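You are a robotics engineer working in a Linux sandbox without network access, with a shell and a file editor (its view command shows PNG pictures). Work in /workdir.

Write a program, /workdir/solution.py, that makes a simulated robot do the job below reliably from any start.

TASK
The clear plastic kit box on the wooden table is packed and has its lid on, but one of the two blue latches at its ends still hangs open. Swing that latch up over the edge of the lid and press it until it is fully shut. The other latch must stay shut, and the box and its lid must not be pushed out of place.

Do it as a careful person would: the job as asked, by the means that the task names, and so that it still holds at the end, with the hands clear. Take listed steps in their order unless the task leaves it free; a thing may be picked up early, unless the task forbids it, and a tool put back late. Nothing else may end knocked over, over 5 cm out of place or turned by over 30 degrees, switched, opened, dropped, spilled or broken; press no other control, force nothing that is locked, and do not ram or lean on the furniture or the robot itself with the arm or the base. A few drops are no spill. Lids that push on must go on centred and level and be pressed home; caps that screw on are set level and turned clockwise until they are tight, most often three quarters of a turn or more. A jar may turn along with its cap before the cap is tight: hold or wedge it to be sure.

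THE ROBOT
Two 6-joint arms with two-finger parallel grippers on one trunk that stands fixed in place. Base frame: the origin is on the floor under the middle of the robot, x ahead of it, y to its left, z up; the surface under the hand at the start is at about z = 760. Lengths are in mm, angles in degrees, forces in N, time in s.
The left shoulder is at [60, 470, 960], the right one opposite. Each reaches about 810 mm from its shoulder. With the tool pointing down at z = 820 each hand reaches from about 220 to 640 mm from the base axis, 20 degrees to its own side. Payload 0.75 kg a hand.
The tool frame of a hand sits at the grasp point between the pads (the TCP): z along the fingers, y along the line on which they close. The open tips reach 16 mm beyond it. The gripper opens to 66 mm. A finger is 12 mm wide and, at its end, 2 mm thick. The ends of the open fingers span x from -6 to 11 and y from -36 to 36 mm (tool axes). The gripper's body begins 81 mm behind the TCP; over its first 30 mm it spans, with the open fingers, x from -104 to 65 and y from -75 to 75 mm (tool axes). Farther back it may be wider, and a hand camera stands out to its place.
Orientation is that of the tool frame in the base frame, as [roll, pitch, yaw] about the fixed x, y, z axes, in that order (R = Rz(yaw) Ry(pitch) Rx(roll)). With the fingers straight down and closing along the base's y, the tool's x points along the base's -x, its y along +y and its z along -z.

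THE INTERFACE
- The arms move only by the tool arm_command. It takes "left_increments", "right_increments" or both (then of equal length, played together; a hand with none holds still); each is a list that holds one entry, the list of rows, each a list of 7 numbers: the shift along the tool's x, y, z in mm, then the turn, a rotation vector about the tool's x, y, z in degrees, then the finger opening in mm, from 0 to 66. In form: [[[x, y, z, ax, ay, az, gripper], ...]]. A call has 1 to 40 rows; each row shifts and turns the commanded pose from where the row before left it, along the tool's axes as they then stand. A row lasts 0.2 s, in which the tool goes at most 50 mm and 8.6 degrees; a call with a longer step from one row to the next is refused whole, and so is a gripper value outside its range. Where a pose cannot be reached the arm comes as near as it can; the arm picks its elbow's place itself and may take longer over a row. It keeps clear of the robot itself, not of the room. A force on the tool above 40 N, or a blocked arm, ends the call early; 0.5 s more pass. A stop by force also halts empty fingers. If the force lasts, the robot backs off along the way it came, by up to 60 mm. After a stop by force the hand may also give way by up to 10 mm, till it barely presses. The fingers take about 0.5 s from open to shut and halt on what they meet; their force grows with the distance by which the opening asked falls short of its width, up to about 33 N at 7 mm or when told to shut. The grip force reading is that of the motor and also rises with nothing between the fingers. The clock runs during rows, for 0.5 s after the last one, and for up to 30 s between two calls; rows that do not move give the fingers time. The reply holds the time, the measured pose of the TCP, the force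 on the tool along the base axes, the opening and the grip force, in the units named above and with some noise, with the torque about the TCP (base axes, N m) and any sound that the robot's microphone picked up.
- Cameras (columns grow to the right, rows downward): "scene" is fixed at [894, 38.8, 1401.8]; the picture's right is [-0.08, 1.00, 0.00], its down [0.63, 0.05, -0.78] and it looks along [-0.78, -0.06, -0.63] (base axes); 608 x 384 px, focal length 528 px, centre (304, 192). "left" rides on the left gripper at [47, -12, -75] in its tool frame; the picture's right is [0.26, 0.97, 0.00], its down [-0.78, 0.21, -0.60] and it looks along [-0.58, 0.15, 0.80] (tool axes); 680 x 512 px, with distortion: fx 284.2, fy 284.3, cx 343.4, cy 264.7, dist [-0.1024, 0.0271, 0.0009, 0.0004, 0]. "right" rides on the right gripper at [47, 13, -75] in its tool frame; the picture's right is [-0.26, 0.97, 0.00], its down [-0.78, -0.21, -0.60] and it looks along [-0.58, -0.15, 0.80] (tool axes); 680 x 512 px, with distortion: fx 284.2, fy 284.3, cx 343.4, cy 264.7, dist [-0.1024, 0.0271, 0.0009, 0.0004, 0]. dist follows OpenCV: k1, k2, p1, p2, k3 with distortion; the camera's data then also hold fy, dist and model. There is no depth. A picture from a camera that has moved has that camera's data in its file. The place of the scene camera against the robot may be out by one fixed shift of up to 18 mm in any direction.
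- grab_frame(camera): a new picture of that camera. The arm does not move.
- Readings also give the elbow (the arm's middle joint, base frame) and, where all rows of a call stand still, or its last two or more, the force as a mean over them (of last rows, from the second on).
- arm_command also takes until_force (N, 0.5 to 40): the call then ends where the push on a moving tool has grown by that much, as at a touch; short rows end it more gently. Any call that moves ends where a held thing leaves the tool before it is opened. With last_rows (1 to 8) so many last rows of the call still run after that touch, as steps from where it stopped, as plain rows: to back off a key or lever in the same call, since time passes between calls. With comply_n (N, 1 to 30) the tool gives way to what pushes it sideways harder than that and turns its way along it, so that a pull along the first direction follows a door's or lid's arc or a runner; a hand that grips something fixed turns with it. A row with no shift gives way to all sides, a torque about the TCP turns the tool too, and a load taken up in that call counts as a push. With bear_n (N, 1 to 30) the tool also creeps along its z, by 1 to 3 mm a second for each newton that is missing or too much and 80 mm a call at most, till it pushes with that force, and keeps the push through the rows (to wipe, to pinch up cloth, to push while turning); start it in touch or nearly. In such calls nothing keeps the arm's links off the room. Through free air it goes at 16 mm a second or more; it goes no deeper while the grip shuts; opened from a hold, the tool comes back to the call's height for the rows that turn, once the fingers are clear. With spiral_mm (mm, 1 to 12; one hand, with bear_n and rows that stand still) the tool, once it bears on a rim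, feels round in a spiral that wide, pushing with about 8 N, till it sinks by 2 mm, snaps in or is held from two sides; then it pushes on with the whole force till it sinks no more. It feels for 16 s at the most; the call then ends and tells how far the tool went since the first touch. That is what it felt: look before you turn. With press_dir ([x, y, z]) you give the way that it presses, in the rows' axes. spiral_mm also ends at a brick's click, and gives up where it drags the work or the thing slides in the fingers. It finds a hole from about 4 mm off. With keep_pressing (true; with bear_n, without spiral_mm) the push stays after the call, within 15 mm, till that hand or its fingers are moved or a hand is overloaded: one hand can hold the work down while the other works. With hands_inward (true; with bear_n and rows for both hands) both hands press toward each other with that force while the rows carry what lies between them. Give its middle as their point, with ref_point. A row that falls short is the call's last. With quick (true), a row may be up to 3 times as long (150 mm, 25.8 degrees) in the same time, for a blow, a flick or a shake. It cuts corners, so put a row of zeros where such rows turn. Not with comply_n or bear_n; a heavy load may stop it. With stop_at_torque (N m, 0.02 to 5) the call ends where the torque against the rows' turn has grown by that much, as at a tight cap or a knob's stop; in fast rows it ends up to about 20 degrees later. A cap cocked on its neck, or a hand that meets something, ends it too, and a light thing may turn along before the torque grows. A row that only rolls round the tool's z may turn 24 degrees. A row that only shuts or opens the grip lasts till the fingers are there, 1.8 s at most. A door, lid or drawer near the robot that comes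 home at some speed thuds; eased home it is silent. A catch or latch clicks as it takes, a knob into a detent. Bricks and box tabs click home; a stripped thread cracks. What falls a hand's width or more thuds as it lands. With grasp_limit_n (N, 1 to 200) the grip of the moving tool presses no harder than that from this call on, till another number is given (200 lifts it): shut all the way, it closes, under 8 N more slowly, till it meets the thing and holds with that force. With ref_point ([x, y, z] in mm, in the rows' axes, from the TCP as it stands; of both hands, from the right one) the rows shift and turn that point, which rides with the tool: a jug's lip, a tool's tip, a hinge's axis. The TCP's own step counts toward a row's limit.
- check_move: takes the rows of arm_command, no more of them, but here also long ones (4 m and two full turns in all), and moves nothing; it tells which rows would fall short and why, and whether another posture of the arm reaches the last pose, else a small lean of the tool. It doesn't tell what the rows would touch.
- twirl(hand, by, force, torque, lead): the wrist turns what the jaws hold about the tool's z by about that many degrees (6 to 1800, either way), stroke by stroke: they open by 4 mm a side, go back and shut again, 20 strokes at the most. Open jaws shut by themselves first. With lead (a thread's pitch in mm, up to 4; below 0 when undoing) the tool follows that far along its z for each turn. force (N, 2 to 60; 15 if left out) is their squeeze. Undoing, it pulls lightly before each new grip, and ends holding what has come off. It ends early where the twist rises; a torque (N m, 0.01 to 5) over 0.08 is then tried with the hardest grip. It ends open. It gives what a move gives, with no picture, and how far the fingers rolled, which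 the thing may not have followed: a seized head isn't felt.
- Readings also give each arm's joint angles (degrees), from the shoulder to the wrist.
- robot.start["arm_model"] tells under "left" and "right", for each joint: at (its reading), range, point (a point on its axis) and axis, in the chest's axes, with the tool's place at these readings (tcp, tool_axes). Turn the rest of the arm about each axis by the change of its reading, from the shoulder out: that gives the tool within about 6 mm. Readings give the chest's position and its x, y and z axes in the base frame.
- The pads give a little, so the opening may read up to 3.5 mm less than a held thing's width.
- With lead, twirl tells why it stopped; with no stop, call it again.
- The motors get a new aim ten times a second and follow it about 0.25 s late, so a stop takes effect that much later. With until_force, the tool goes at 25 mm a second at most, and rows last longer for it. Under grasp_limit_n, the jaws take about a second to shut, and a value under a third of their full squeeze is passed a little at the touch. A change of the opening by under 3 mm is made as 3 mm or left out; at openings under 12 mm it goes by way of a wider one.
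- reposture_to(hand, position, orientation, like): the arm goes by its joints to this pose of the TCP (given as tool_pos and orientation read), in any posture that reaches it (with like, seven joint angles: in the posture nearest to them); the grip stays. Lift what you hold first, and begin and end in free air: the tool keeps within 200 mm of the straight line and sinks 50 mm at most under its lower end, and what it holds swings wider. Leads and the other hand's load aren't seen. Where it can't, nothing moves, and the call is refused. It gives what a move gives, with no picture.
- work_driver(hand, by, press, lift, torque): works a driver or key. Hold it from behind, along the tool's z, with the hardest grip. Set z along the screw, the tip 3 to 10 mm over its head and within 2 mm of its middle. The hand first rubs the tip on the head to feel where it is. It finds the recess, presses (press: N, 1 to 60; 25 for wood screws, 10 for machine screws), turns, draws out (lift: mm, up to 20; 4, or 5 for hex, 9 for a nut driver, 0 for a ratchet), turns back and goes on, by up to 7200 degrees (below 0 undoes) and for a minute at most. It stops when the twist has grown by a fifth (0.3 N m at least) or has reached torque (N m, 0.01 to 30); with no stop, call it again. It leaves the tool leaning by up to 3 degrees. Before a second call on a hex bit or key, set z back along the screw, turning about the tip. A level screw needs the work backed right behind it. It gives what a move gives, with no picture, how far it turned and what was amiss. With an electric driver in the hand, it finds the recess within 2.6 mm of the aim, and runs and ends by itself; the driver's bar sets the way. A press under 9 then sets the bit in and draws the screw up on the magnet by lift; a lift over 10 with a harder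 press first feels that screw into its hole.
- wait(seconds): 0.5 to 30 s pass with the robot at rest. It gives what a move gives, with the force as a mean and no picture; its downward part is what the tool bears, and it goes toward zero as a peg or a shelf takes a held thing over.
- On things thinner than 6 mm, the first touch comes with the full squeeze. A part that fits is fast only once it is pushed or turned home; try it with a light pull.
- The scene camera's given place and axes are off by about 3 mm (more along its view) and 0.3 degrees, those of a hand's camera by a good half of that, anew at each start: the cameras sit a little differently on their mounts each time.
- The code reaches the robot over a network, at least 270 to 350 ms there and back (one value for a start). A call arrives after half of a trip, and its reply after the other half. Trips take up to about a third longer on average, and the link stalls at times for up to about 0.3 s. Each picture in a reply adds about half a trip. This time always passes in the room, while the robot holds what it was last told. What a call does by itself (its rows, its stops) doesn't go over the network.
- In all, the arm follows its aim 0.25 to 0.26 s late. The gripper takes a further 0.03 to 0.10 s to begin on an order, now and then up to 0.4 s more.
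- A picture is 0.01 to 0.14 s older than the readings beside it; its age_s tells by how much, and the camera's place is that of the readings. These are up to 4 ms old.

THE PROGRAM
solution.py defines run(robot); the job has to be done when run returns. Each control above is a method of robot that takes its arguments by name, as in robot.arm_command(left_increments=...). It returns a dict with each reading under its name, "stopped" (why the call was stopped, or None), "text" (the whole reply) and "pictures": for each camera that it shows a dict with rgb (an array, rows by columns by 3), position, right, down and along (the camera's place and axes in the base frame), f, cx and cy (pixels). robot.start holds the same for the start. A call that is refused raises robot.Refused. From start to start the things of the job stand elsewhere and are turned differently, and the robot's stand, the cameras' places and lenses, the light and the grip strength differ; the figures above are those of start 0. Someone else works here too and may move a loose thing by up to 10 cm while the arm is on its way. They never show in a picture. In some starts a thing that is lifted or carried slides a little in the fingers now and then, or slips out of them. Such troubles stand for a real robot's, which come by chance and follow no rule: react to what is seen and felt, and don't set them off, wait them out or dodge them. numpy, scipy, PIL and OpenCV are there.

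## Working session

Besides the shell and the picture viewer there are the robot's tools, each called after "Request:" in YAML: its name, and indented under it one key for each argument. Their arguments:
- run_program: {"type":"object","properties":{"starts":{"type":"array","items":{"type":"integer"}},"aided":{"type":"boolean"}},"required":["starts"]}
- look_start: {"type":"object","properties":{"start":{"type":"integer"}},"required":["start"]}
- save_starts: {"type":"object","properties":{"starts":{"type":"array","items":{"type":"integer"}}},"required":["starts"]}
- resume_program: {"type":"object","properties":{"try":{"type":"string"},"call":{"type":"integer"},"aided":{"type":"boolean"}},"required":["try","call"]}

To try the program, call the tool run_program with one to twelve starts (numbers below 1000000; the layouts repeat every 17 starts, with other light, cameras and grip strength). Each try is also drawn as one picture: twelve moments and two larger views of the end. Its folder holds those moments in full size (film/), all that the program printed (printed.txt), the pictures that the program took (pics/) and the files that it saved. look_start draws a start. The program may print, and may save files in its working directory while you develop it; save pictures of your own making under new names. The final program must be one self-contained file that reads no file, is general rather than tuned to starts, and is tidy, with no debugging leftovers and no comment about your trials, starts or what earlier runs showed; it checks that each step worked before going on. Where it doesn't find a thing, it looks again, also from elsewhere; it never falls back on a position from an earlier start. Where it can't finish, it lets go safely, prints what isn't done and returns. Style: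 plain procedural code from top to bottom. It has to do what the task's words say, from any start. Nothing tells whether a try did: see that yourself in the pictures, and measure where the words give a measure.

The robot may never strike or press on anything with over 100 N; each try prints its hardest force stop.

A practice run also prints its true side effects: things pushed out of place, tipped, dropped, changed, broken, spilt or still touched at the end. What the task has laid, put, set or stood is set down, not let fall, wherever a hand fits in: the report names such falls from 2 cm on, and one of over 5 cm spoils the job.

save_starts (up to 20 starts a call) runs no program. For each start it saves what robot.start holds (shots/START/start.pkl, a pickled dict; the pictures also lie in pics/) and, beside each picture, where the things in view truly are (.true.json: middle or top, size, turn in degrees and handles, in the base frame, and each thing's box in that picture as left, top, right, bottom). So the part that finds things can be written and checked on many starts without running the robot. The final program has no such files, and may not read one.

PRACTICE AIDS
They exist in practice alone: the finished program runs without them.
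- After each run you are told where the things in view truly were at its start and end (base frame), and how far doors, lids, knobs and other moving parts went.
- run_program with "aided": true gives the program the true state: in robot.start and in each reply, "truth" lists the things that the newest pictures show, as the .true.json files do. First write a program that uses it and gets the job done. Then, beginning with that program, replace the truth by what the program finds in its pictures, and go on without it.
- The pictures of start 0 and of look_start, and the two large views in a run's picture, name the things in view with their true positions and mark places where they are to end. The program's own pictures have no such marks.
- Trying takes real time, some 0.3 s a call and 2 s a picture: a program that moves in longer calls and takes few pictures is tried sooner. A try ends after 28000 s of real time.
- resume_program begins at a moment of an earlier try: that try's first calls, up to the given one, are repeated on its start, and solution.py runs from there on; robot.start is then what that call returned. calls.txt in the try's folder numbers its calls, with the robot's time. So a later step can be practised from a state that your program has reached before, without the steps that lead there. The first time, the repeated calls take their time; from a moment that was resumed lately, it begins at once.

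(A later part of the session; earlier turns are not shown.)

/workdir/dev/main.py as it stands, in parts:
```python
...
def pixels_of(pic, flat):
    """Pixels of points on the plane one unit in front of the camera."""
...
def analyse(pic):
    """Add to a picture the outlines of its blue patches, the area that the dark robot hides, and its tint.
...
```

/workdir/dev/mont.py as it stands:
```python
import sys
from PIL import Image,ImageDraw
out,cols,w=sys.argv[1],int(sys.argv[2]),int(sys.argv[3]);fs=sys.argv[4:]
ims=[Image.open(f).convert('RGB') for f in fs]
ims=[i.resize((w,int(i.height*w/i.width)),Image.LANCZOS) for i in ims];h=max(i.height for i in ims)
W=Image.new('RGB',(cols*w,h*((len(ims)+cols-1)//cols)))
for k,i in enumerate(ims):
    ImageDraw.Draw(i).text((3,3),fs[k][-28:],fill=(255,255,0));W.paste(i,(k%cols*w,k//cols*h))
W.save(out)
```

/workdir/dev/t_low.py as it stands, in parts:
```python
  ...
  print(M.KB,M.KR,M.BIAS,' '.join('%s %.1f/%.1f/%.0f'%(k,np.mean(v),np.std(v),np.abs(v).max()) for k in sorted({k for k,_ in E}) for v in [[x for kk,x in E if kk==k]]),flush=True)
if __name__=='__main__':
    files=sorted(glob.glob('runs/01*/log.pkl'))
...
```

```bash
cd /workdir; ls runs/015_start3517 runs/015_start3517/pics | head -100; cat runs/015_start3517/printed.txt; cmp solution.py dev/main.py && echo same
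```

```text
runs/015_start3517:
calls.txt
film
film.png
pics
printed.txt
solution.py

runs/015_start3517/pics:
000_left.json
000_left.png
000_right.json
000_right.png
000_scene.json
000_scene.png
001_scene.json
001_scene.png
004_right.json
004_right.png
006_right.json
006_right.png
009_right.json
009_right.png
010_scene.json
010_scene.png
012_right.json
012_right.png
015_left.json
015_left.png
019_right.json
019_right.png
042_left.json
042_left.png
049_left.json
049_left.png
053_left.json
053_left.png
057_left.json
057_left.png
060_left.json
060_left.png
089_right.json
089_right.png
092_right.json
092_right.png
094_right.json
094_right.png
097_left.json
097_left.png
100_left.json
100_left.png
120_right.json
120_right.png
126_right.json
126_right.png
134_scene.json
134_scene.png
136_right.json
136_right.png
138_right.json
138_right.png
141_right.json
141_right.png
142_scene.json
142_scene.png
144_right.json
144_right.png
146_right.json
146_right.png
148_right.json
148_right.png
150_scene.json
150_scene.png
152_right.json
152_right.png
154_right.json
154_right.png
156_right.json
156_right.png
Trouble: the right hand does not see its end of the box
Trouble: the latch is not where the right hand expects it
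Trouble: the right hand does not see its end of the box
Trouble: the right hand does not see its end of the box
Trouble: the right hand does not see its end of the box
Not done: the latch was not seen to be shut.
same
```

```bash
cd /workdir; cat dev/main.py
```

```text
"""Shut the open latch of the kit box.

The blue latches and carry handle are found by laying a model of them on the pictures. One hand
braces the box at its shut end; a fingertip of the other swings the latch up and presses it home.
Units are mm, degrees and N.
"""
from itertools import permutations, product

import cv2
import numpy as np
from scipy.ndimage import map_coordinates
from scipy.optimize import least_squares
from scipy.spatial.transform import Rotation

# An "end" of the box is a frame with its origin in the middle of that end's latch pin, x along
# the pin, y outward and z up. It also holds the angle of its latch (0 is shut) and the side
# toward which the carry handle lies. A latch that reads less than SHUT is past its catch.
PIN_TO_PIN = 332.0
PIN_HEIGHT = 898.0
HANGING = 148.0
AT_CATCH = 25.0
SHUT = 12.0

# Places of the lower fingertip in that frame, as (out, up) or as one of the two.
HOVER = (70.0, 95.0)
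CLEAR = 80.0
NEAR = 45.0
SWING = np.array([(-5, -40), (-5, -33), (-2, -29), (2, -27), (6, -24), (10, -20), (13, -15), (15, -8),
                  (16, 0), (17, 8), (17, 19)], float)
HALF_WAY = -15.0
PRESS_LEVEL = 21.0
BRACE_LEVEL = -45.0

# Tilts of the hand; downward is positive.
HOVER_TILT = 45.0
WORK_TILT = -12.0
BRACE_TILT = 15.0

# The six moving joints: by how much a command has to lead each of them (falling, rising) before
# it follows, and their stiffness in N m per degree.
JOINTS = [0, 1, 3, 4, 5, 6]
SLACK = np.array([[-0.27, -1.8, -0.48, -0.2, -0.07, -0.68], [0.07, 0.45, 0.48, 0.2, 0.37, -0.12]])
STIFFNESS = np.array([2.8, 3.0, 2.8, 1.5, 1.5, 1.5])

# The outline of an open finger's end as the hand's camera sees it, in the tool frame.
OPEN = 66.0
FINGER_OUTLINE = np.array([(-3.5, 33, 2), (-1, 33, 16), (9, 33, 16), (10, 43.3, 4)])

# Places from which the left hand looks down when the box is not in view; the right one mirrors them.
LOOKOUTS = [(300.0, 140.0, 1100.0), (380.0, 320.0, 1100.0), (260.0, 230.0, 1130.0)]

MOST_FORCE = 30
ATTEMPTS = 5


class Trouble(Exception):
    """A step did not work out."""


# ---------------------------------------------------------------- the model
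def turn(vector):
    return Rotation.from_rotvec(vector, degrees=True).as_matrix()


def turn_vector(matrix):
    return Rotation.from_matrix(matrix).as_rotvec(degrees=True)


def facing(outward):
    """The level axes of an end that faces this way."""
    return turn([0, 0, np.degrees(np.arctan2(-outward[0], outward[1]))])


def block(xs, ys, zs):
    return np.array(list(product(xs, ys, zs)), float)


def latch_parts(angle):
    """Pin, plate, hook and thumb tab of a latch, each as the corners of a convex body."""
    ring = np.radians(np.arange(0, 360, 30))
    pin = np.array([[x, 2.4 * np.cos(a), 2.4 * np.sin(a)] for x in (-41, 41) for a in ring])
    parts = [pin, block((-37.5, 37.5), (5.3, 6.7), (-2.7, 29.2)), block((-33.4, 33.4), (-9.5, 6.6), (26.3, 29.5)),
             block((-21.3, 21.3), (5.4, 14.2), (25.9, 29.3))]
    swing = turn([-angle, 0, 0])
    return [part @ swing.T for part in parts]


def handle_parts(side):
    """The bar and the two arms of the carry handle."""
    parts = [block((-31.1, -16.7), (-54.4, 54.4), (28, 32)), block((-31, 22.7), (-54.5, -42), (28, 32)),
             block((-31, 22.7), (42, 54.5), (28, 32))]
    return [part * [side, 1, 1] - [0, PIN_TO_PIN / 2, 0] for part in parts]


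def blue_parts(end, with_handle):
    return latch_parts(end["angle"]) + (handle_parts(end["side"]) if with_handle else [])


def other_end(end):
    return dict(pin=end["pin"] - PIN_TO_PIN * end["axes"][:, 1], axes=end["axes"] @ turn([0, 0, 180]),
                angle=0.0, side=-end["side"])


def nudged(end, change):
    """The end after a shift, a turn and a swing of its latch, which goes no farther than its stop."""
    return dict(end, pin=end["pin"] + end["axes"] @ change[:3], axes=end["axes"] @ turn(change[3:6]),
                angle=min(end["angle"] + change[6], HANGING))


# ---------------------------------------------------------------- pictures
def lens(pic):
    matrix = np.array([[pic["f"], 0, pic["cx"]], [0, pic.get("fy", pic["f"]), pic["cy"]], [0, 0, 1.0]])
    return matrix, np.array(pic.get("dist", np.zeros(5)), float)


def pixels_of(pic, flat):
    """Pixels of points on the plane one unit in front of the camera."""
    matrix, (k1, k2, p1, p2, k3) = lens(pic)
    x, y = flat[..., 0], flat[..., 1]
    square = x * x + y * y
    scale = 1 + square * (k1 + square * (k2 + square * k3)) + 2 * p1 * y + 2 * p2 * x
    return np.stack([x * scale + p2 * square, y * scale + p1 * square], -1) * matrix.diagonal()[:2] + matrix[:2, 2]


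def project(pic, points):
    """Pixels of points that are given in the camera's axes."""
    return pixels_of(pic, points[:, :2] / points[:, 2:])


def sample(image, pixels):
    return map_coordinates(image, np.moveaxis(pixels, -1, 0)[::-1], order=1, mode="nearest")


def analyse(pic):
    """Add to a picture the outlines of its blue patches, the area that the dark robot hides, and its tint.

    The tint is high on the blue parts, also where they mirror the table and look merely dark.
    """
    smooth = cv2.GaussianBlur(pic["rgb"].astype(np.float32), (0, 0), 0.8)
    red, cool = smooth[..., 0], 0.3 * smooth[..., 1] + 0.7 * smooth[..., 2]
    blue = (cool - red) / (cool + red + 20)
    dark = ((smooth.max(2) < 90) & (blue < 0.12)).astype(np.uint8)
    _, labels, stats, _ = cv2.connectedComponentsWithStats(cv2.morphologyEx(dark, cv2.MORPH_OPEN, np.ones((7, 7))))
    hidden = ((labels > 0) & (stats[labels, cv2.CC_STAT_AREA] > 4000)).astype(np.float32)
    hidden = cv2.dilate(hidden, np.ones((9, 9)))
    hidden[:3] = hidden[-3:] = hidden[:, :3] = hidden[:, -3:] = 1

    fine = cv2.resize(blue, None, fx=3, fy=3, interpolation=cv2.INTER_LINEAR)
    contours = cv2.findContours((fine > 0.2).astype(np.uint8), cv2.RETR_EXTERNAL, cv2.CHAIN_APPROX_NONE)[0]
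    patches = []
    for contour in sorted(contours, key=cv2.contourArea, reverse=True):
        if len(contour) > 60:
            pixels = (contour[::4] + 0.5) / 3 - 0.5
            patches.append(dict(outline=cv2.undistortPoints(pixels, *lens(pic))[:, 0],
                                cut=sample(hidden, pixels[:, 0]) > 0.5))
    edge = np.concatenate([patch["outline"][~patch["cut"]] for patch in patches] + [np.zeros((0, 2))])
    axes = Rotation.from_matrix(np.c_[pic["right"], pic["down"], pic["along"]]).as_matrix()
    return dict(pic, tint=3 * blue - 0.5 * np.log(red + 20), shade=np.log(smooth.mean(2) + 10), hidden=hidden,
                patches=patches, edge=edge, axes=axes, position=np.array(pic["position"], float))


def take_picture(robot, camera):
    return analyse(robot.grab_frame(camera=camera)["pictures"][camera])


def mount_error(pic, pose):
    """How far a hand's camera sits from its given place (tool axes), told by the open fingers; None if unsure."""
    shifts = block(*[np.arange(-7, 7.1, 0.5)] * 3)
    to_camera = pose[1].T @ pic["axes"]
    scores = []
    for side in (-1, 1):
        corners = FINGER_OUTLINE * [1, side, 1]
        for first, last in zip(corners, corners[1:]):
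            points = np.linspace(first, last, 10)[1:-1] @ to_camera + (pose[0] - pic["position"]) @ pic["axes"]
            pixels = project(pic, points)
            slopes = np.array([project(pic, points - axis) - pixels for axis in to_camera])
            along = (pixels[-1] - pixels[0]) / np.linalg.norm(pixels[-1] - pixels[0])
            places = pixels + np.tensordot(shifts, slopes, 1)
            normal = side * along[::-1] * [1, -1]
            step = sample(pic["shade"], places + normal) - sample(pic["shade"], places - normal)
            scores.append(np.tanh(step / 0.5).mean(1))
    score = np.mean(scores, 0)
    return shifts[score.argmax()] if score.max() > 0.5 else None


# ---------------------------------------------------------------- laying the model on a picture
def flatten(pic, end, points):
    """Where points of the model fall on the plane one unit in front of the camera."""
    seen = (points @ end["axes"].T + end["pin"] - pic["position"]) @ pic["axes"]
    return seen[:, :2] / np.maximum(seen[:, 2:], 5.0)


def hull(flat):
    return flat[cv2.convexHull((flat * 1000).astype(np.float32), returnPoints=False)[:, 0]]


def outside(pic, end, points, part):
    """How many pixels the picture points lie outside a part of the model (below 0: inside)."""
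    corners = hull(flatten(pic, end, part))
    sides = np.roll(corners, -1, 0) - corners
    normals = np.c_[sides[:, 1], -sides[:, 0]] / (np.linalg.norm(sides, axis=1)[:, None] + 1e-12)
    return (points @ normals.T - (corners * normals).sum(1)).max(1) * pic["f"]


def misfit(pic, end, points, with_handle):
    """How many pixels the picture points lie outside the model as a whole."""
    return np.min([outside(pic, end, points, part) for part in blue_parts(end, with_handle)], 0)


def silhouette(pic, end, with_handle):
    """Points along the visible outline of the model, two pixels apart, with the outward normal at each."""
    points, normals = [], []
    for part in blue_parts(end, with_handle):
        corners = np.clip(hull(flatten(pic, end, part)), -3, 3)
        for first, last in zip(corners, np.roll(corners, -1, 0)):
            length = np.linalg.norm(last - first) * pic["f"]
            count = int(round(length / 2))
            points += [first + (last - first) * (k + 0.5) / count for k in range(count)]
            normals += [(last - first)[::-1] * [1, -1] / max(length, 1)] * count
    points, normals = np.reshape(points, (-1, 2)), np.reshape(normals, (-1, 2))
    free = (np.abs(points).max(1) < 1.5) & (sample(pic["hidden"], pixels_of(pic, points)) < 0.5)
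    for gap in (0.01, 1.5):
        free &= misfit(pic, end, points + gap * normals, with_handle) > 0
    return points[free], normals[free]


def contrast(pic, points, normals):
    """By how much the tint is higher just inside these points than just outside."""
    inner, outer = pixels_of(pic, points - normals), pixels_of(pic, points + normals)
    return sample(pic["tint"], inner) - sample(pic["tint"], outer)


def snapped_edge(pic, end, reach, with_handle):
    """The strongest edges of the picture within so many pixels of the model's outline."""
    points, normals = silhouette(pic, end, with_handle)
    places = points + np.multiply.outer(np.arange(-reach, reach + 0.1, 0.5), normals)
    strength = contrast(pic, places, normals)
    return places[strength.argmax(0), range(len(points))][strength.max(0) > 0.15]


def support(pic, end, with_handle):
    """How many points of the model's outline lie on an edge of the picture, and which share of them that is."""
    scores = np.tanh(contrast(pic, *silhouette(pic, end, with_handle)) / 0.3)
    return scores.sum(), scores.sum() / max(len(scores), 120 if with_handle else 35)


def rough_fit(pic, end, patches, spread):
    """Match the extents of a patch to the latch, and of a second one to the handle; gives a cost and the end.

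    spread tells how unsure the guess is in shift, turn and swing.
    """
    ring = np.radians(np.arange(0, 360, 30))
    ways = np.array([np.cos(ring), np.sin(ring)]) * pic["f"]
    seen = np.array([(patch["outline"] @ ways).max(0) for patch in patches])
    cut = np.array([patch["cut"][(patch["outline"] @ ways).argmax(0)] for patch in patches])

    def errors(change):
        moved = nudged(end, change)
        bodies = [latch_parts(moved["angle"]), handle_parts(end["side"])][:len(patches)]
        excess = np.array([(flatten(pic, moved, np.concatenate(parts)) @ ways).max(0) for parts in bodies]) - seen
        return np.r_[np.where(cut & (excess > 0), excess / 30, excess / 3).ravel(), change / spread]

    result = least_squares(errors, np.zeros(7), loss="soft_l1", x_scale=spread, max_nfev=25, ftol=1e-3)
    return result.cost, nudged(end, result.x)


def fine_fit(pic, end, mm, degrees, with_handle):
    """Draw the model's outline onto that of the blue patches, and then onto the edges nearest to it."""
    spread = np.array([mm] * 3 + [degrees] * 3 + [15.0])
    change = np.zeros(7)
    for reach in (15, 8, 5, 3):
        if reach > 6:
            points = pic["edge"][np.abs(misfit(pic, nudged(end, change), pic["edge"], with_handle)) < reach]
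        else:
            points = snapped_edge(pic, nudged(end, change), reach, with_handle)
        if len(points) < 20:
            break
        for _ in range(6):
            errors = misfit(pic, nudged(end, change), points, with_handle)
            slopes = np.array([misfit(pic, nudged(end, change + step), points, with_handle) - errors
                               for step in 0.05 * np.eye(7)]).T / 0.05
            weights = 0.1 / ((reach / 5) ** 2 + errors ** 2)
            step = -np.linalg.solve(slopes.T @ (weights[:, None] * slopes) + np.diag(spread ** -2),
                                    slopes.T @ (weights * errors) + change / spread ** 2)
            change += step
            if np.abs(step).max() < 0.05:
                break
    return nudged(end, change)


def at_lid_level(pic, patch):
    """Where the line of sight through a patch meets the level of the lid."""
    ray = pic["axes"] @ np.r_[patch["outline"].mean(0), 1]
    return pic["position"] + ray * (PIN_HEIGHT + 15 - pic["position"][2]) / min(ray[2], -0.01)


def search(pic, degrees, outward=None):
    """Find an end of the box by trying each pair of blue patches as its latch and the handle.

    degrees tells how far the camera may be tilted from its reading; outward picks one of the two ends.
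    """
    pairings = []
    for latch, handle in permutations(pic["patches"][:7], 2):
        pin, middle = at_lid_level(pic, latch), at_lid_level(pic, handle)
        way = pin - middle
        if not 80 < np.linalg.norm(way) < 400 or np.linalg.norm(middle[:2]) > 1100:
            continue
        if outward is not None and way @ outward < 0.5 * np.linalg.norm(way):
            continue
        for side in (1, -1):
            ends = [dict(pin=pin - [0, 0, 15], axes=facing(way), angle=angle, side=side)
                    for angle in (0.0, AT_CATCH, 50.0, 80.0, 115.0, HANGING)]
            pairings.append([rough_fit(pic, end, [latch, handle], [200, 200, 20, degrees, degrees, 30, 5])
                             for end in ends])
    pairings.sort(key=lambda guesses: min(cost for cost, _ in guesses))
    found = []
    for _, end in sum(pairings[:3], []):
        end = fine_fit(pic, end, 15, degrees, True)
        possible = abs(end["pin"][2] - PIN_HEIGHT) < 70 and end["axes"][2, 2] > 0.96 and end["angle"] > -15
        if possible and support(pic, end, False)[1] > 0.5 and support(pic, end, True)[1] > 0.75:
            found.append(end)
    return max(found, key=lambda end: support(pic, end, True), default=None)


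def refit(pic, end, mm, angles):
    """Find the latch within about so many mm of a known end, and near one of these angles."""
    found = []
    for angle in angles:
        guess = dict(end, angle=angle)
        rough = [rough_fit(pic, guess, [patch], [mm] * 3 + [0.1] * 4) for patch in pic["patches"][:3]]
        for guess in [guess] + [guess for _, guess in sorted(rough, key=lambda guess: guess[0])[:1]]:
            guess = fine_fit(pic, guess, mm, 1.5, False)
            near = np.linalg.norm(guess["pin"] - end["pin"]) < 3 * mm
            if near and support(pic, guess, False)[1] > 0.6:
                found.append(guess)
    return max(found, key=lambda guess: support(pic, guess, False), default=None)


# ---------------------------------------------------------------- moving
def new_arm(robot, hand, readings):
    """The state of an arm. skew turns its tool's axes as read into the true ones; end is in its own readings."""
    arm = dict(robot=robot, hand=hand, sign=1 if hand == "left" else -1, readings=readings, grip=OPEN,
               slack=SLACK.copy(), rising=np.ones(6, int), skew=np.eye(3), mount=np.zeros(3), end=None,
               tilt=HOVER_TILT, down=False)
    arm["command"] = arm["goal"] = measured(arm)
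    return arm


def measured(arm):
    """The tool's pose as it was last read."""
    axes = Rotation.from_euler("xyz", arm["readings"][arm["hand"] + "_orientation"], degrees=True).as_matrix()
    return np.array(arm["readings"][arm["hand"] + "_tool_pos"], float), axes


def kinematics(arm, joints):
    """Tool position, tool axes and Jacobian (per degree) at the given joint angles."""
    chain = arm["robot"].start["arm_model"][arm["hand"]]
    rotation, shift, hinges = np.eye(3), np.array(arm["readings"]["chest position"], float), []
    for angle, i in zip(joints, JOINTS):
        axis, point = np.array(chain["axis"][i]), np.array(chain["point"][i])
        hinges.append((rotation @ axis, rotation @ point + shift))
        swing = turn(axis / np.linalg.norm(axis) * (angle - chain["at"][i]))
        shift = shift + rotation @ (point - swing @ point)
        rotation = rotation @ swing
    position = rotation @ chain["tcp"] + shift
    jacobian = np.array([np.r_[np.radians(np.cross(axis, position - point)), axis] for axis, point in hinges]).T
    return position, rotation @ Rotation.from_matrix(np.transpose(chain["tool_axes"])).as_matrix(), jacobian


def joints_for(arm, pose, joints=None):
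    """Joint angles for a tool pose, near the given ones or else near the present ones."""
    if joints is None:
        joints = np.array(arm["readings"][arm["hand"] + "_joint angles"])[JOINTS]
    for _ in range(8):
        position, axes, jacobian = kinematics(arm, joints)
        error = np.r_[pose[0] - position, turn_vector(pose[1] @ axes.T)]
        joints = joints + np.linalg.solve(jacobian.T @ jacobian + 1e-3 * np.eye(6), jacobian.T @ error)
    return joints


def joints_behind(arm, pose):
    """By how much each joint falls short of a pose."""
    return joints_for(arm, pose) - joints_for(arm, measured(arm))


def led(arm, pose, joints, lead):
    """The pose that lies ahead of the given one by so many degrees in each joint."""
    offset = kinematics(arm, joints)[2] @ lead
    return pose[0] + offset[:3], turn(offset[3:]) @ pose[1]


def between(start, stop, mm, degrees):
    """Poses on the straight way from start to stop, in steps no longer than mm and degrees."""
    shift, twist = stop[0] - start[0], turn_vector(start[1].T @ stop[1])
    count = int(max(1, np.ceil(np.linalg.norm(shift) / mm), np.ceil(np.linalg.norm(twist) / degrees)))
    return [(start[0] + shift * k / count, start[1] @ turn(twist * k / count)) for k in range(1, count + 1)]


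def send(arm, poses):
    """Command these poses one after the other and rest at the last; gives the text of the replies."""
    rows, command, text = [], arm["command"], ""
    for pose in poses + poses[-1:]:
        for position, axes in between(command, pose, 45, 8):
            shift, twist = command[1].T @ (position - command[0]), turn_vector(command[1].T @ axes)
            rows.append([*shift.tolist(), *twist.tolist(), arm["grip"]])
            command = position, axes
    for first in range(0, len(rows), 40):
        reply = arm["robot"].arm_command(**{arm["hand"] + "_increments": [rows[first:first + 40]]})
        arm["readings"].update(reply)
        text += reply["text"]
        if reply["stopped"] or "short" in reply["text"]:
            arm["command"] = arm["goal"] = measured(arm)
            raise Trouble("the %s arm did not get there: %s" % (arm["hand"], reply["stopped"] or "out of reach"))
    arm["command"] = command
    return text


def follow(arm, waypoints, mm):
    """Go on from the last goal through tool poses, leading each joint by as much as friction holds it back."""
    joints, commands = joints_for(arm, arm["goal"]), []
    for waypoint in waypoints:
        for pose in between(arm["goal"], waypoint, mm, 6):
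            before, joints = joints, joints_for(arm, pose, joints)
            arm["rising"] = np.where(np.abs(joints - before) > 0.02, joints > before, arm["rising"]).astype(int)
            commands.append(led(arm, pose, joints, arm["slack"][arm["rising"], range(6)]))
        arm["goal"] = waypoint
    send(arm, commands)


def go(arm, pose, mm=25.0, within=10.0):
    """Move to a pose through free air, and correct the joints' slack by the error that is left."""
    for _ in range(5):
        arm["goal"] = measured(arm)
        follow(arm, [pose], mm)
        if mm <= 5:
            arm["slack"][arm["rising"], range(6)] += np.clip(0.7 * joints_behind(arm, pose), -0.4, 0.4)
        miss = np.linalg.norm(pose[0] - measured(arm)[0])
        if miss < within:
            return
        mm = min(mm, 5.0)
    if miss > within + 3:
        raise Trouble("the %s hand stays %.0f mm off its goal" % (arm["hand"], miss))


def learn_slack(arm):
    """Rock all joints a little each way, to learn by how much a command has to lead them here."""
    pose = measured(arm)
    joints = joints_for(arm, pose)
    for rising in (0, 1):
        send(arm, between(arm["command"], led(arm, pose, joints, arm["slack"][rising] + 2 * rising - 1), 5, 1))
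        arm["slack"][rising] = joints_behind(arm, arm["command"])
    arm["rising"] = np.ones(6, int)


def tip_offset(arm):
    """The middle of the lower finger's end, on its pad's side, in the tool frame."""
    return np.array([4.0, arm["sign"] * arm["grip"] / 2, 16.0])


def tool_pose(arm, out, up, across=0.0):
    """The tool pose that faces the box's end, fingers one over the other, with the lower tip at that place.

    across counts toward the hand's camera.
    """
    end, tilt = arm["end"], np.radians(arm["tilt"])
    x, z = np.array([-arm["sign"], 0, 0]), np.array([0, -np.cos(tilt), -np.sin(tilt)])
    axes = end["axes"] @ np.c_[x, np.cross(z, x), z]
    return end["pin"] + end["axes"] @ (across * x + [0, out, up]) - axes @ tip_offset(arm), arm["skew"].T @ axes


def tip_place(arm):
    """How far out from the pin, and how far over it, the lower fingertip is."""
    position, axes = measured(arm)
    return ((position + arm["skew"] @ axes @ tip_offset(arm) - arm["end"]["pin"]) @ arm["end"]["axes"])[1:]


def push(arm, pose, force, advancing=False):
    """Let the fingertip push toward the box with about that force when the tool is at the pose."""
    joints = joints_for(arm, pose)
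    jacobian = kinematics(arm, joints)[2]
    inward = -arm["end"]["axes"][:, 1]
    torque = np.degrees(jacobian[:3].T @ inward) + jacobian[3:].T @ np.cross(pose[1] @ tip_offset(arm), inward)
    lead = arm["slack"].mean(0)
    if advancing:
        rising = joints_for(arm, (pose[0] + inward, pose[1]), joints) > joints
        lead = 0.3 * lead + 0.7 * arm["slack"][rising.astype(int), range(6)]
    return send(arm, [led(arm, pose, joints, lead + force * torque / 1000 / STIFFNESS)])


# ---------------------------------------------------------------- looking with a hand
def hand_picture(arm, calibrate=False):
    """A picture of the hand's camera, with the camera put where it truly is against the fingers."""
    pic, (position, axes) = take_picture(arm["robot"], arm["hand"]), measured(arm)
    mount = mount_error(pic, (position, axes)) if calibrate else None
    if mount is not None:
        arm["mount"] = mount
    return dict(pic, axes=arm["skew"] @ pic["axes"],
                position=position + arm["skew"] @ (pic["position"] + axes @ arm["mount"] - position))


def adopt(arm, end):
    """Take over an end as the hand saw it. The box stands level, so any tilt of it is truly the hand's."""
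    level, position = facing(end["axes"][:, 1]), measured(arm)[0]
    twist = level @ end["axes"].T
    arm["skew"] = twist @ arm["skew"]
    arm["end"] = dict(end, pin=position + twist @ (end["pin"] - position), axes=level)


def look(arm, mm, angles):
    """Look where the hand's latch is now and at which angle; it is expected within the given range of angles."""
    starts = np.unique(np.clip(np.arange(angles[0], angles[1] + 1, 15), 0, HANGING))
    end = refit(hand_picture(arm), arm["end"], mm, starts)
    if end is None:
        raise Trouble("the latch is not where the %s hand expects it" % arm["hand"])
    adopt(arm, end)
    return end["angle"]


# ---------------------------------------------------------------- the steps
def find_box(robot, arms):
    """Search with all cameras, from further lookouts if need be, and give each hand the end on its side."""
    for lookout in [None] + LOOKOUTS:
        if lookout:
            for arm in arms[::-1]:
                arm["end"], arm["grip"] = None, OPEN
                go(arm, (np.multiply(lookout, [1, arm["sign"], 1]), turn([0, 180, 0])), within=20)
        for camera, degrees in (("scene", 0.5), ("right", 4), ("left", 4)):
            end = search(take_picture(robot, camera), degrees)
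            if end:
                end.update(pin=np.r_[end["pin"][:2], PIN_HEIGHT], axes=facing(end["axes"][:, 1]))
                for arm in arms:
                    arm["end"] = end if arm["sign"] * end["axes"][1, 1] > 0 else other_end(end)
                arms.sort(key=lambda arm: -abs(arm["end"]["pin"][1]))
                return
    raise Trouble("the box is not to be seen")


def survey(arm):
    """From above its end of the box, find that end and its latch's angle as this hand sees them."""
    arm["tilt"], arm["grip"] = HOVER_TILT, OPEN
    for across in (15, 60, -25):
        go(arm, tool_pose(arm, *HOVER, across), within=15)
        end = search(hand_picture(arm, calibrate=True), 4, arm["end"]["axes"][:, 1])
        if end:
            adopt(arm, end)
            return
    raise Trouble("the %s hand does not see its end of the box" % arm["hand"])


def come_down(arm, tilt, up):
    """Bring the hand down beside the box, still well clear of it, and look at the latch from there."""
    arm["tilt"], arm["down"] = tilt, True
    go(arm, tool_pose(arm, CLEAR + 10, 55))
    go(arm, tool_pose(arm, CLEAR, up))
    angle = arm["end"]["angle"]
    look(arm, 15, (angle - 45, angle + 45))
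    learn_slack(arm)


def brace(arm):
    """Set the shut fingers against the box's wall, under the shut latch."""
    come_down(arm, BRACE_TILT, -5)
    arm["grip"] = 0.0
    go(arm, tool_pose(arm, NEAR, BRACE_LEVEL), 15, within=4)
    go(arm, tool_pose(arm, -2, BRACE_LEVEL), 5, within=2)
    for out in range(-6, -36, -2):
        follow(arm, [tool_pose(arm, out, BRACE_LEVEL)], 2)
        if tip_place(arm)[0] - out > 3:
            return
    raise Trouble("the bracing hand did not meet the box's wall")


def swing_up(arm):
    """Put the lower fingertip under the latch and lift it round until it lies against its catch."""
    come_down(arm, WORK_TILT, -20)
    angle = arm["end"]["angle"]
    level = SWING[0, 1] if angle > 110 else min(latch_parts(angle)[3][:, 2].min() - 8, 8)
    go(arm, tool_pose(arm, NEAR, level), 5, within=2)
    angle = look(arm, 5, (angle - 15, angle + 15))
    entry = np.interp(level, SWING[:, 1], SWING[:, 0])
    go(arm, tool_pose(arm, entry, level), 5, within=2)
    look(arm, 3, (angle - 15, angle + 15))
    go(arm, tool_pose(arm, entry, level + 5), 2, within=1.5)
    way = SWING[SWING[:, 1] > level + 5]
    if way[0, 1] < HALF_WAY:
        follow(arm, [tool_pose(arm, out, up) for out, up in way if up <= HALF_WAY], 2)
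        if look(arm, 3, (75, 150)) > 130:
            raise Trouble("the latch did not come along with the finger")
    follow(arm, [tool_pose(arm, out, up) for out, up in way if up > HALF_WAY], 2)
    if look(arm, 3, (AT_CATCH - 15, AT_CATCH + 45)) > AT_CATCH + 20:
        raise Trouble("the latch did not come up to the lid")


def press_home(worker, bracer):
    """Press under the latch's tab with growing force, against the other hand, until the latch clicks."""
    rest, start = measured(bracer), tip_place(worker)[0]
    for force in range(4, MOST_FORCE + 1, 2):
        heard = push(bracer, rest, max(force - 4, 3))
        if "click" not in heard:
            heard = push(worker, tool_pose(worker, tip_place(worker)[0], PRESS_LEVEL), force, advancing=True)
        if "click" in heard or start - tip_place(worker)[0] > 16:
            break
    for share in (0.5, 0):
        push(worker, measured(worker), share * force)
        push(bracer, rest, share * max(force - 4, 3))


def withdraw(arm):
    """Take a hand down from the latch's tab, so as not to hook it, then out from the box, and then up."""
    out, up = tip_place(arm)
    low = max(up - 15, BRACE_LEVEL)
    go(arm, tool_pose(arm, out + 4, low), 4, within=4)
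    go(arm, tool_pose(arm, max(out, HOVER[0]), low), 10)
    go(arm, tool_pose(arm, max(out, HOVER[0]), HOVER[1]), within=20)
    arm["down"] = False


def run(robot):
    readings = dict(robot.start)
    arms = [new_arm(robot, hand, readings) for hand in ("left", "right")]
    lost = True
    for attempts_left in range(ATTEMPTS, -1, -1):
        try:
            for arm in arms[::-1]:
                if arm["down"]:
                    withdraw(arm)
            if lost:
                find_box(robot, arms)
            for arm in arms:
                survey(arm)
            bracer, worker = sorted(arms, key=lambda arm: arm["end"]["angle"])
            if worker["end"]["angle"] < SHUT:
                print("Done: both latches are shut and the hands are clear.")
                return
            if attempts_left:
                brace(bracer)
                swing_up(worker)
                press_home(worker, bracer)
            lost = False
        except (Trouble, robot.Refused) as trouble:
            print("Trouble:", trouble)
            lost = True
    print("Not done: the latch was not seen to be shut.")
```

```bash
cd /workdir; R=runs/015_start3517/pics; python dev/mont.py /tmp/m.png 3 600 $R/004_right.png $R/006_right.png $R/009_right.png $R/012_right.png $R/019_right.png $R/089_right.png $R/092_right.png $R/094_right.png $R/136_right.png; cat runs/015_start3517/calls.txt | cut -c1-120 | head -30
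```

```text
1 0.2 s grab_frame
2 6.9 s arm_command
3 7.2 s grab_frame
4 10.2 s arm_command
5 10.5 s grab_frame
6 13.9 s arm_command
7 14.2 s grab_frame
8 16.0 s grab_frame
9 20.3 s arm_command
10 20.6 s grab_frame
11 24.9 s arm_command
12 25.2 s grab_frame
13 29.8 s arm_command
14 31.4 s arm_command
15 31.7 s grab_frame
16 35.0 s arm_command
17 38.5 s arm_command
18 40.5 s arm_command
19 43.5 s arm_command
20 44.8 s arm_command
21 46.0 s arm_command
22 47.6 s arm_command
23 49.0 s arm_command
24 50.2 s arm_command
25 51.6 s arm_command
26 53.1 s arm_command
27 54.5 s arm_command
28 55.9 s arm_command
29 57.3 s arm_command
30 58.8 s arm_command
```

View /tmp/m.png

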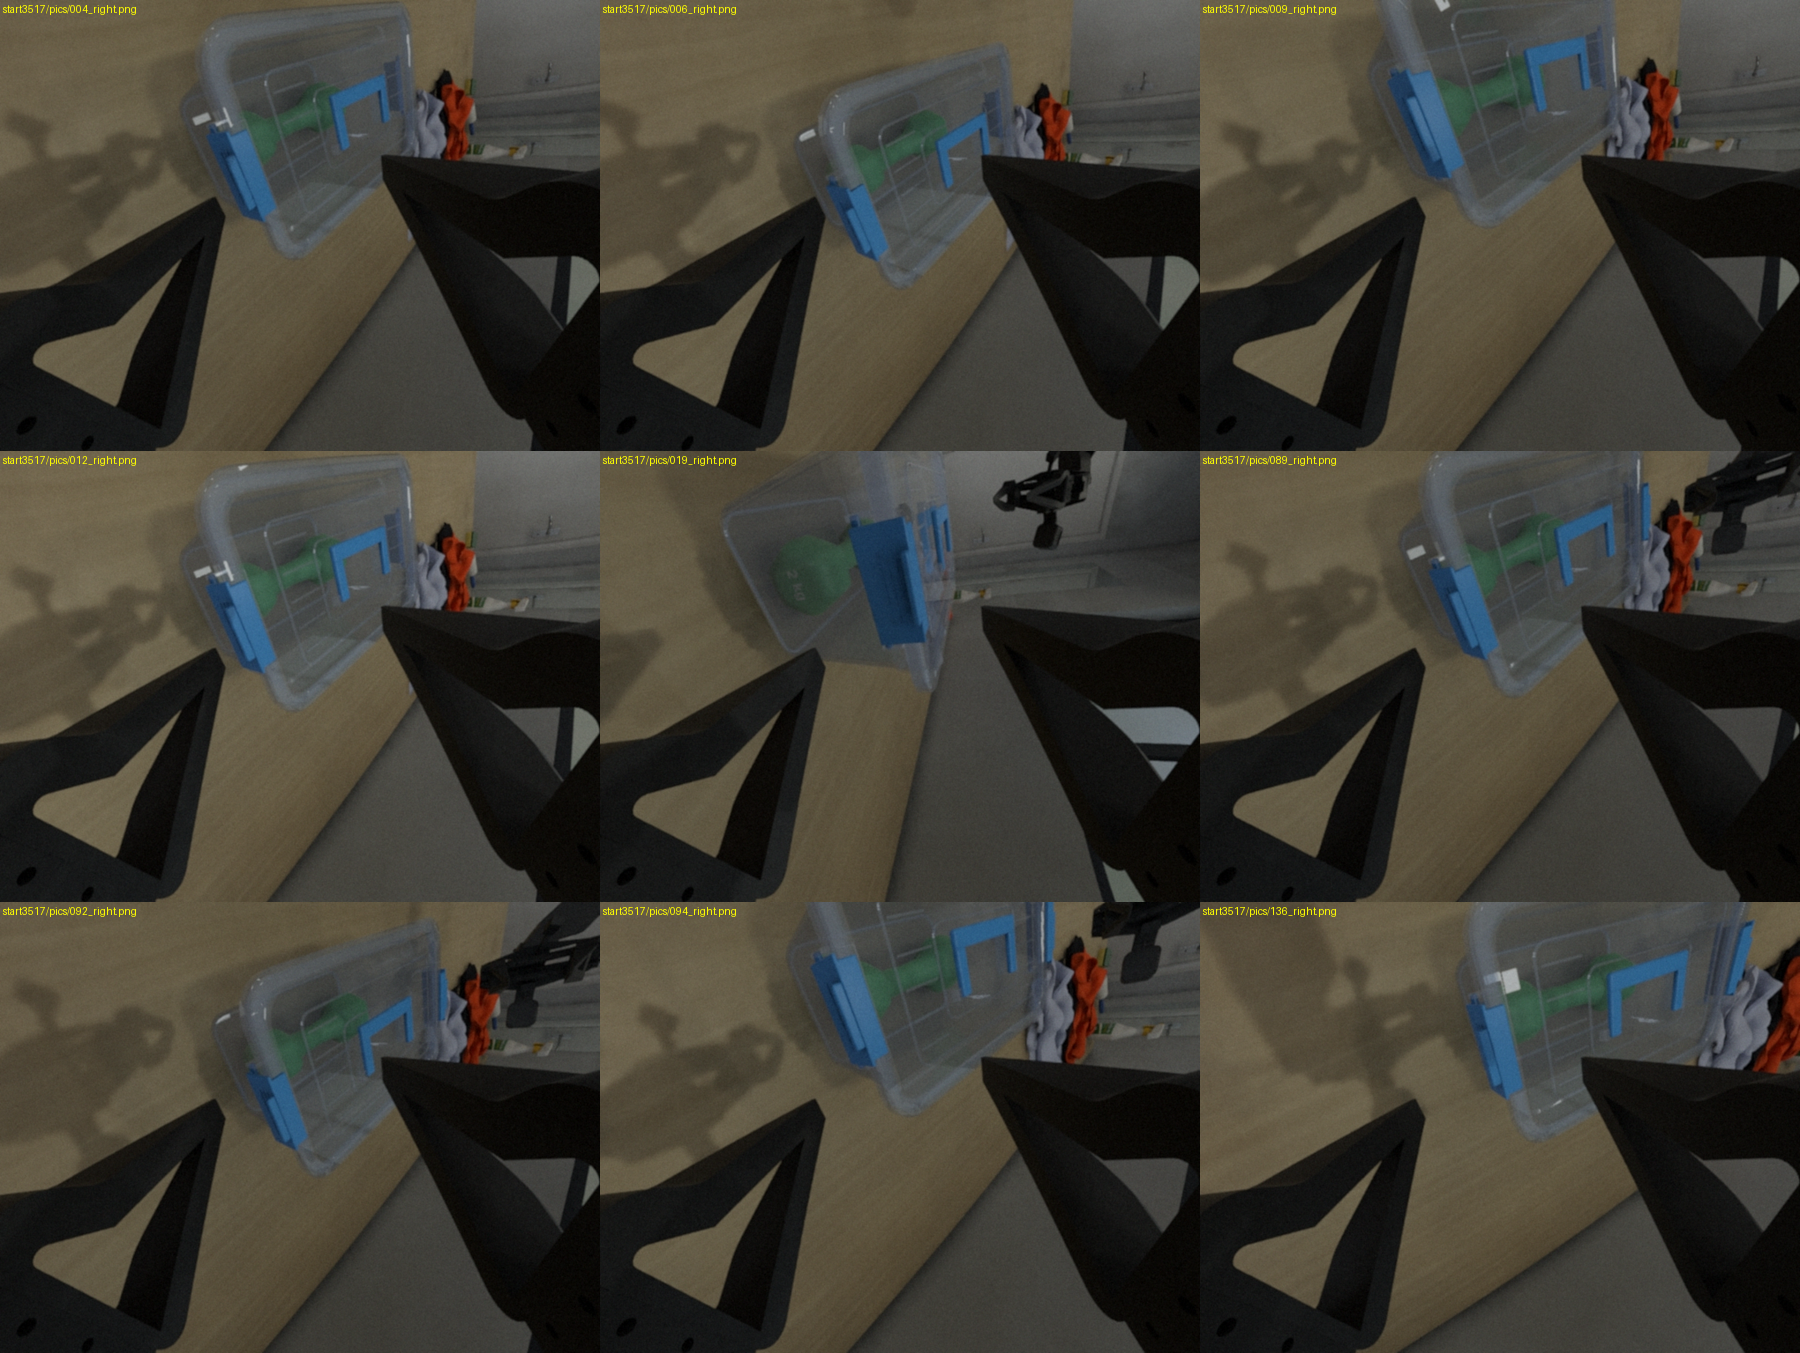

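```bash
cd /workdir; cat runs/015_start3517/pics/004_right.json; echo; cat dev/t_search.py; cat > dev/masks.py <<'E'
import sys, json, numpy as np, cv2, importlib.util, os
spec=importlib.util.spec_from_file_location('m',os.environ.get('M','/workdir/dev/main.py')); m=importlib.util.module_from_spec(spec); spec.loader.exec_module(m)
def load(f):
    d=json.load(open(f[:-4]+'.json'))
    d['rgb']=cv2.imread(f)[...,::-1].copy()
    return d
if __name__=='__main__':
    ims=[]
    for f in sys.argv[1:]:
        p=m.analyse(load(f))
        im=p['rgb'][...,::-1].copy()
        h=p['hidden']>0.5
        im[h]=(im[h]*0.5+np.array([0,0,127])).astype(np.uint8)
        for pa in p['patches']:
            px=m.pixels_of(p,pa['outline'])
            for (x,y),c in zip(px,pa['cut']): cv2.circle(im,(int(x),int(y)),1,(0,255,255) if c else (0,255,0),-1)
        cv2.putText(im,f[-32:],(5,15),0,0.5,(255,255,255))
        ims.append(cv2.resize(im,(600,452)))
    while len(ims)%3: ims.append(ims[0]*0)
    cv2.imwrite('/tmp/m.png',np.vstack([np.hstack(ims[i:i+3]) for i in range(0,len(ims),3)]))
E
R=runs/015_start3517/pics; python dev/masks.py $R/004_right.png $R/006_right.png $R/012_right.png $R/019_right.png $R/089_right.png $R/015_left.png
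```

```text
{"position": [454.3, -464.2, 1086.6], "right": [0.2564, 0.6745, 0.6923], "down": [0.7754, -0.5711, 0.2692], "along": [0.5769, 0.4679, -0.6695], "f": 284.2, "cx": 343.4, "cy": 264.7, "fy": 284.3, "dist": [-0.1024, 0.0271, 0.0009, 0.0004, 0], "model": "radial", "age_s": 0.049}
import sys,pickle,json,time,glob; sys.path.insert(0,'dev')
import os;exec("from %s import *"%os.environ.get("MOD","main"))
np.set_printoptions(linewidth=200,suppress=True,precision=1)
cams=sys.argv[1].split(',')
for s in map(int,sys.argv[2:]):
    d=pickle.load(open(f'shots/{s}/start.pkl','rb'))
    t=[t for t in json.load(open(f'shots/{s}/pics/000_scene.true.json'))['things'] if 'left latch' in t['name']][0]
    for c in cams:
        t0=time.time();pic=analyse(d['pictures'][c]);e=search(pic,.5 if c=='scene' else 4)
        if e is None: print(s,c,'NONE',len(pic['patches']),'%.1fs'%(time.time()-t0));continue
        sc=support(pic,e,False)[1],support(pic,e,True)[1]
        if e['axes'][1,1]<0: e=other_end(e)
        print(s,c,'err',e['pin']-t['pivot'],turn_vector(e['axes']),'ang %.0f side %d'%(e['angle'],e['side']),'ov %.2f %.2f'%sc,len(pic['patches']),'%.1fs'%(time.time()-t0))
```

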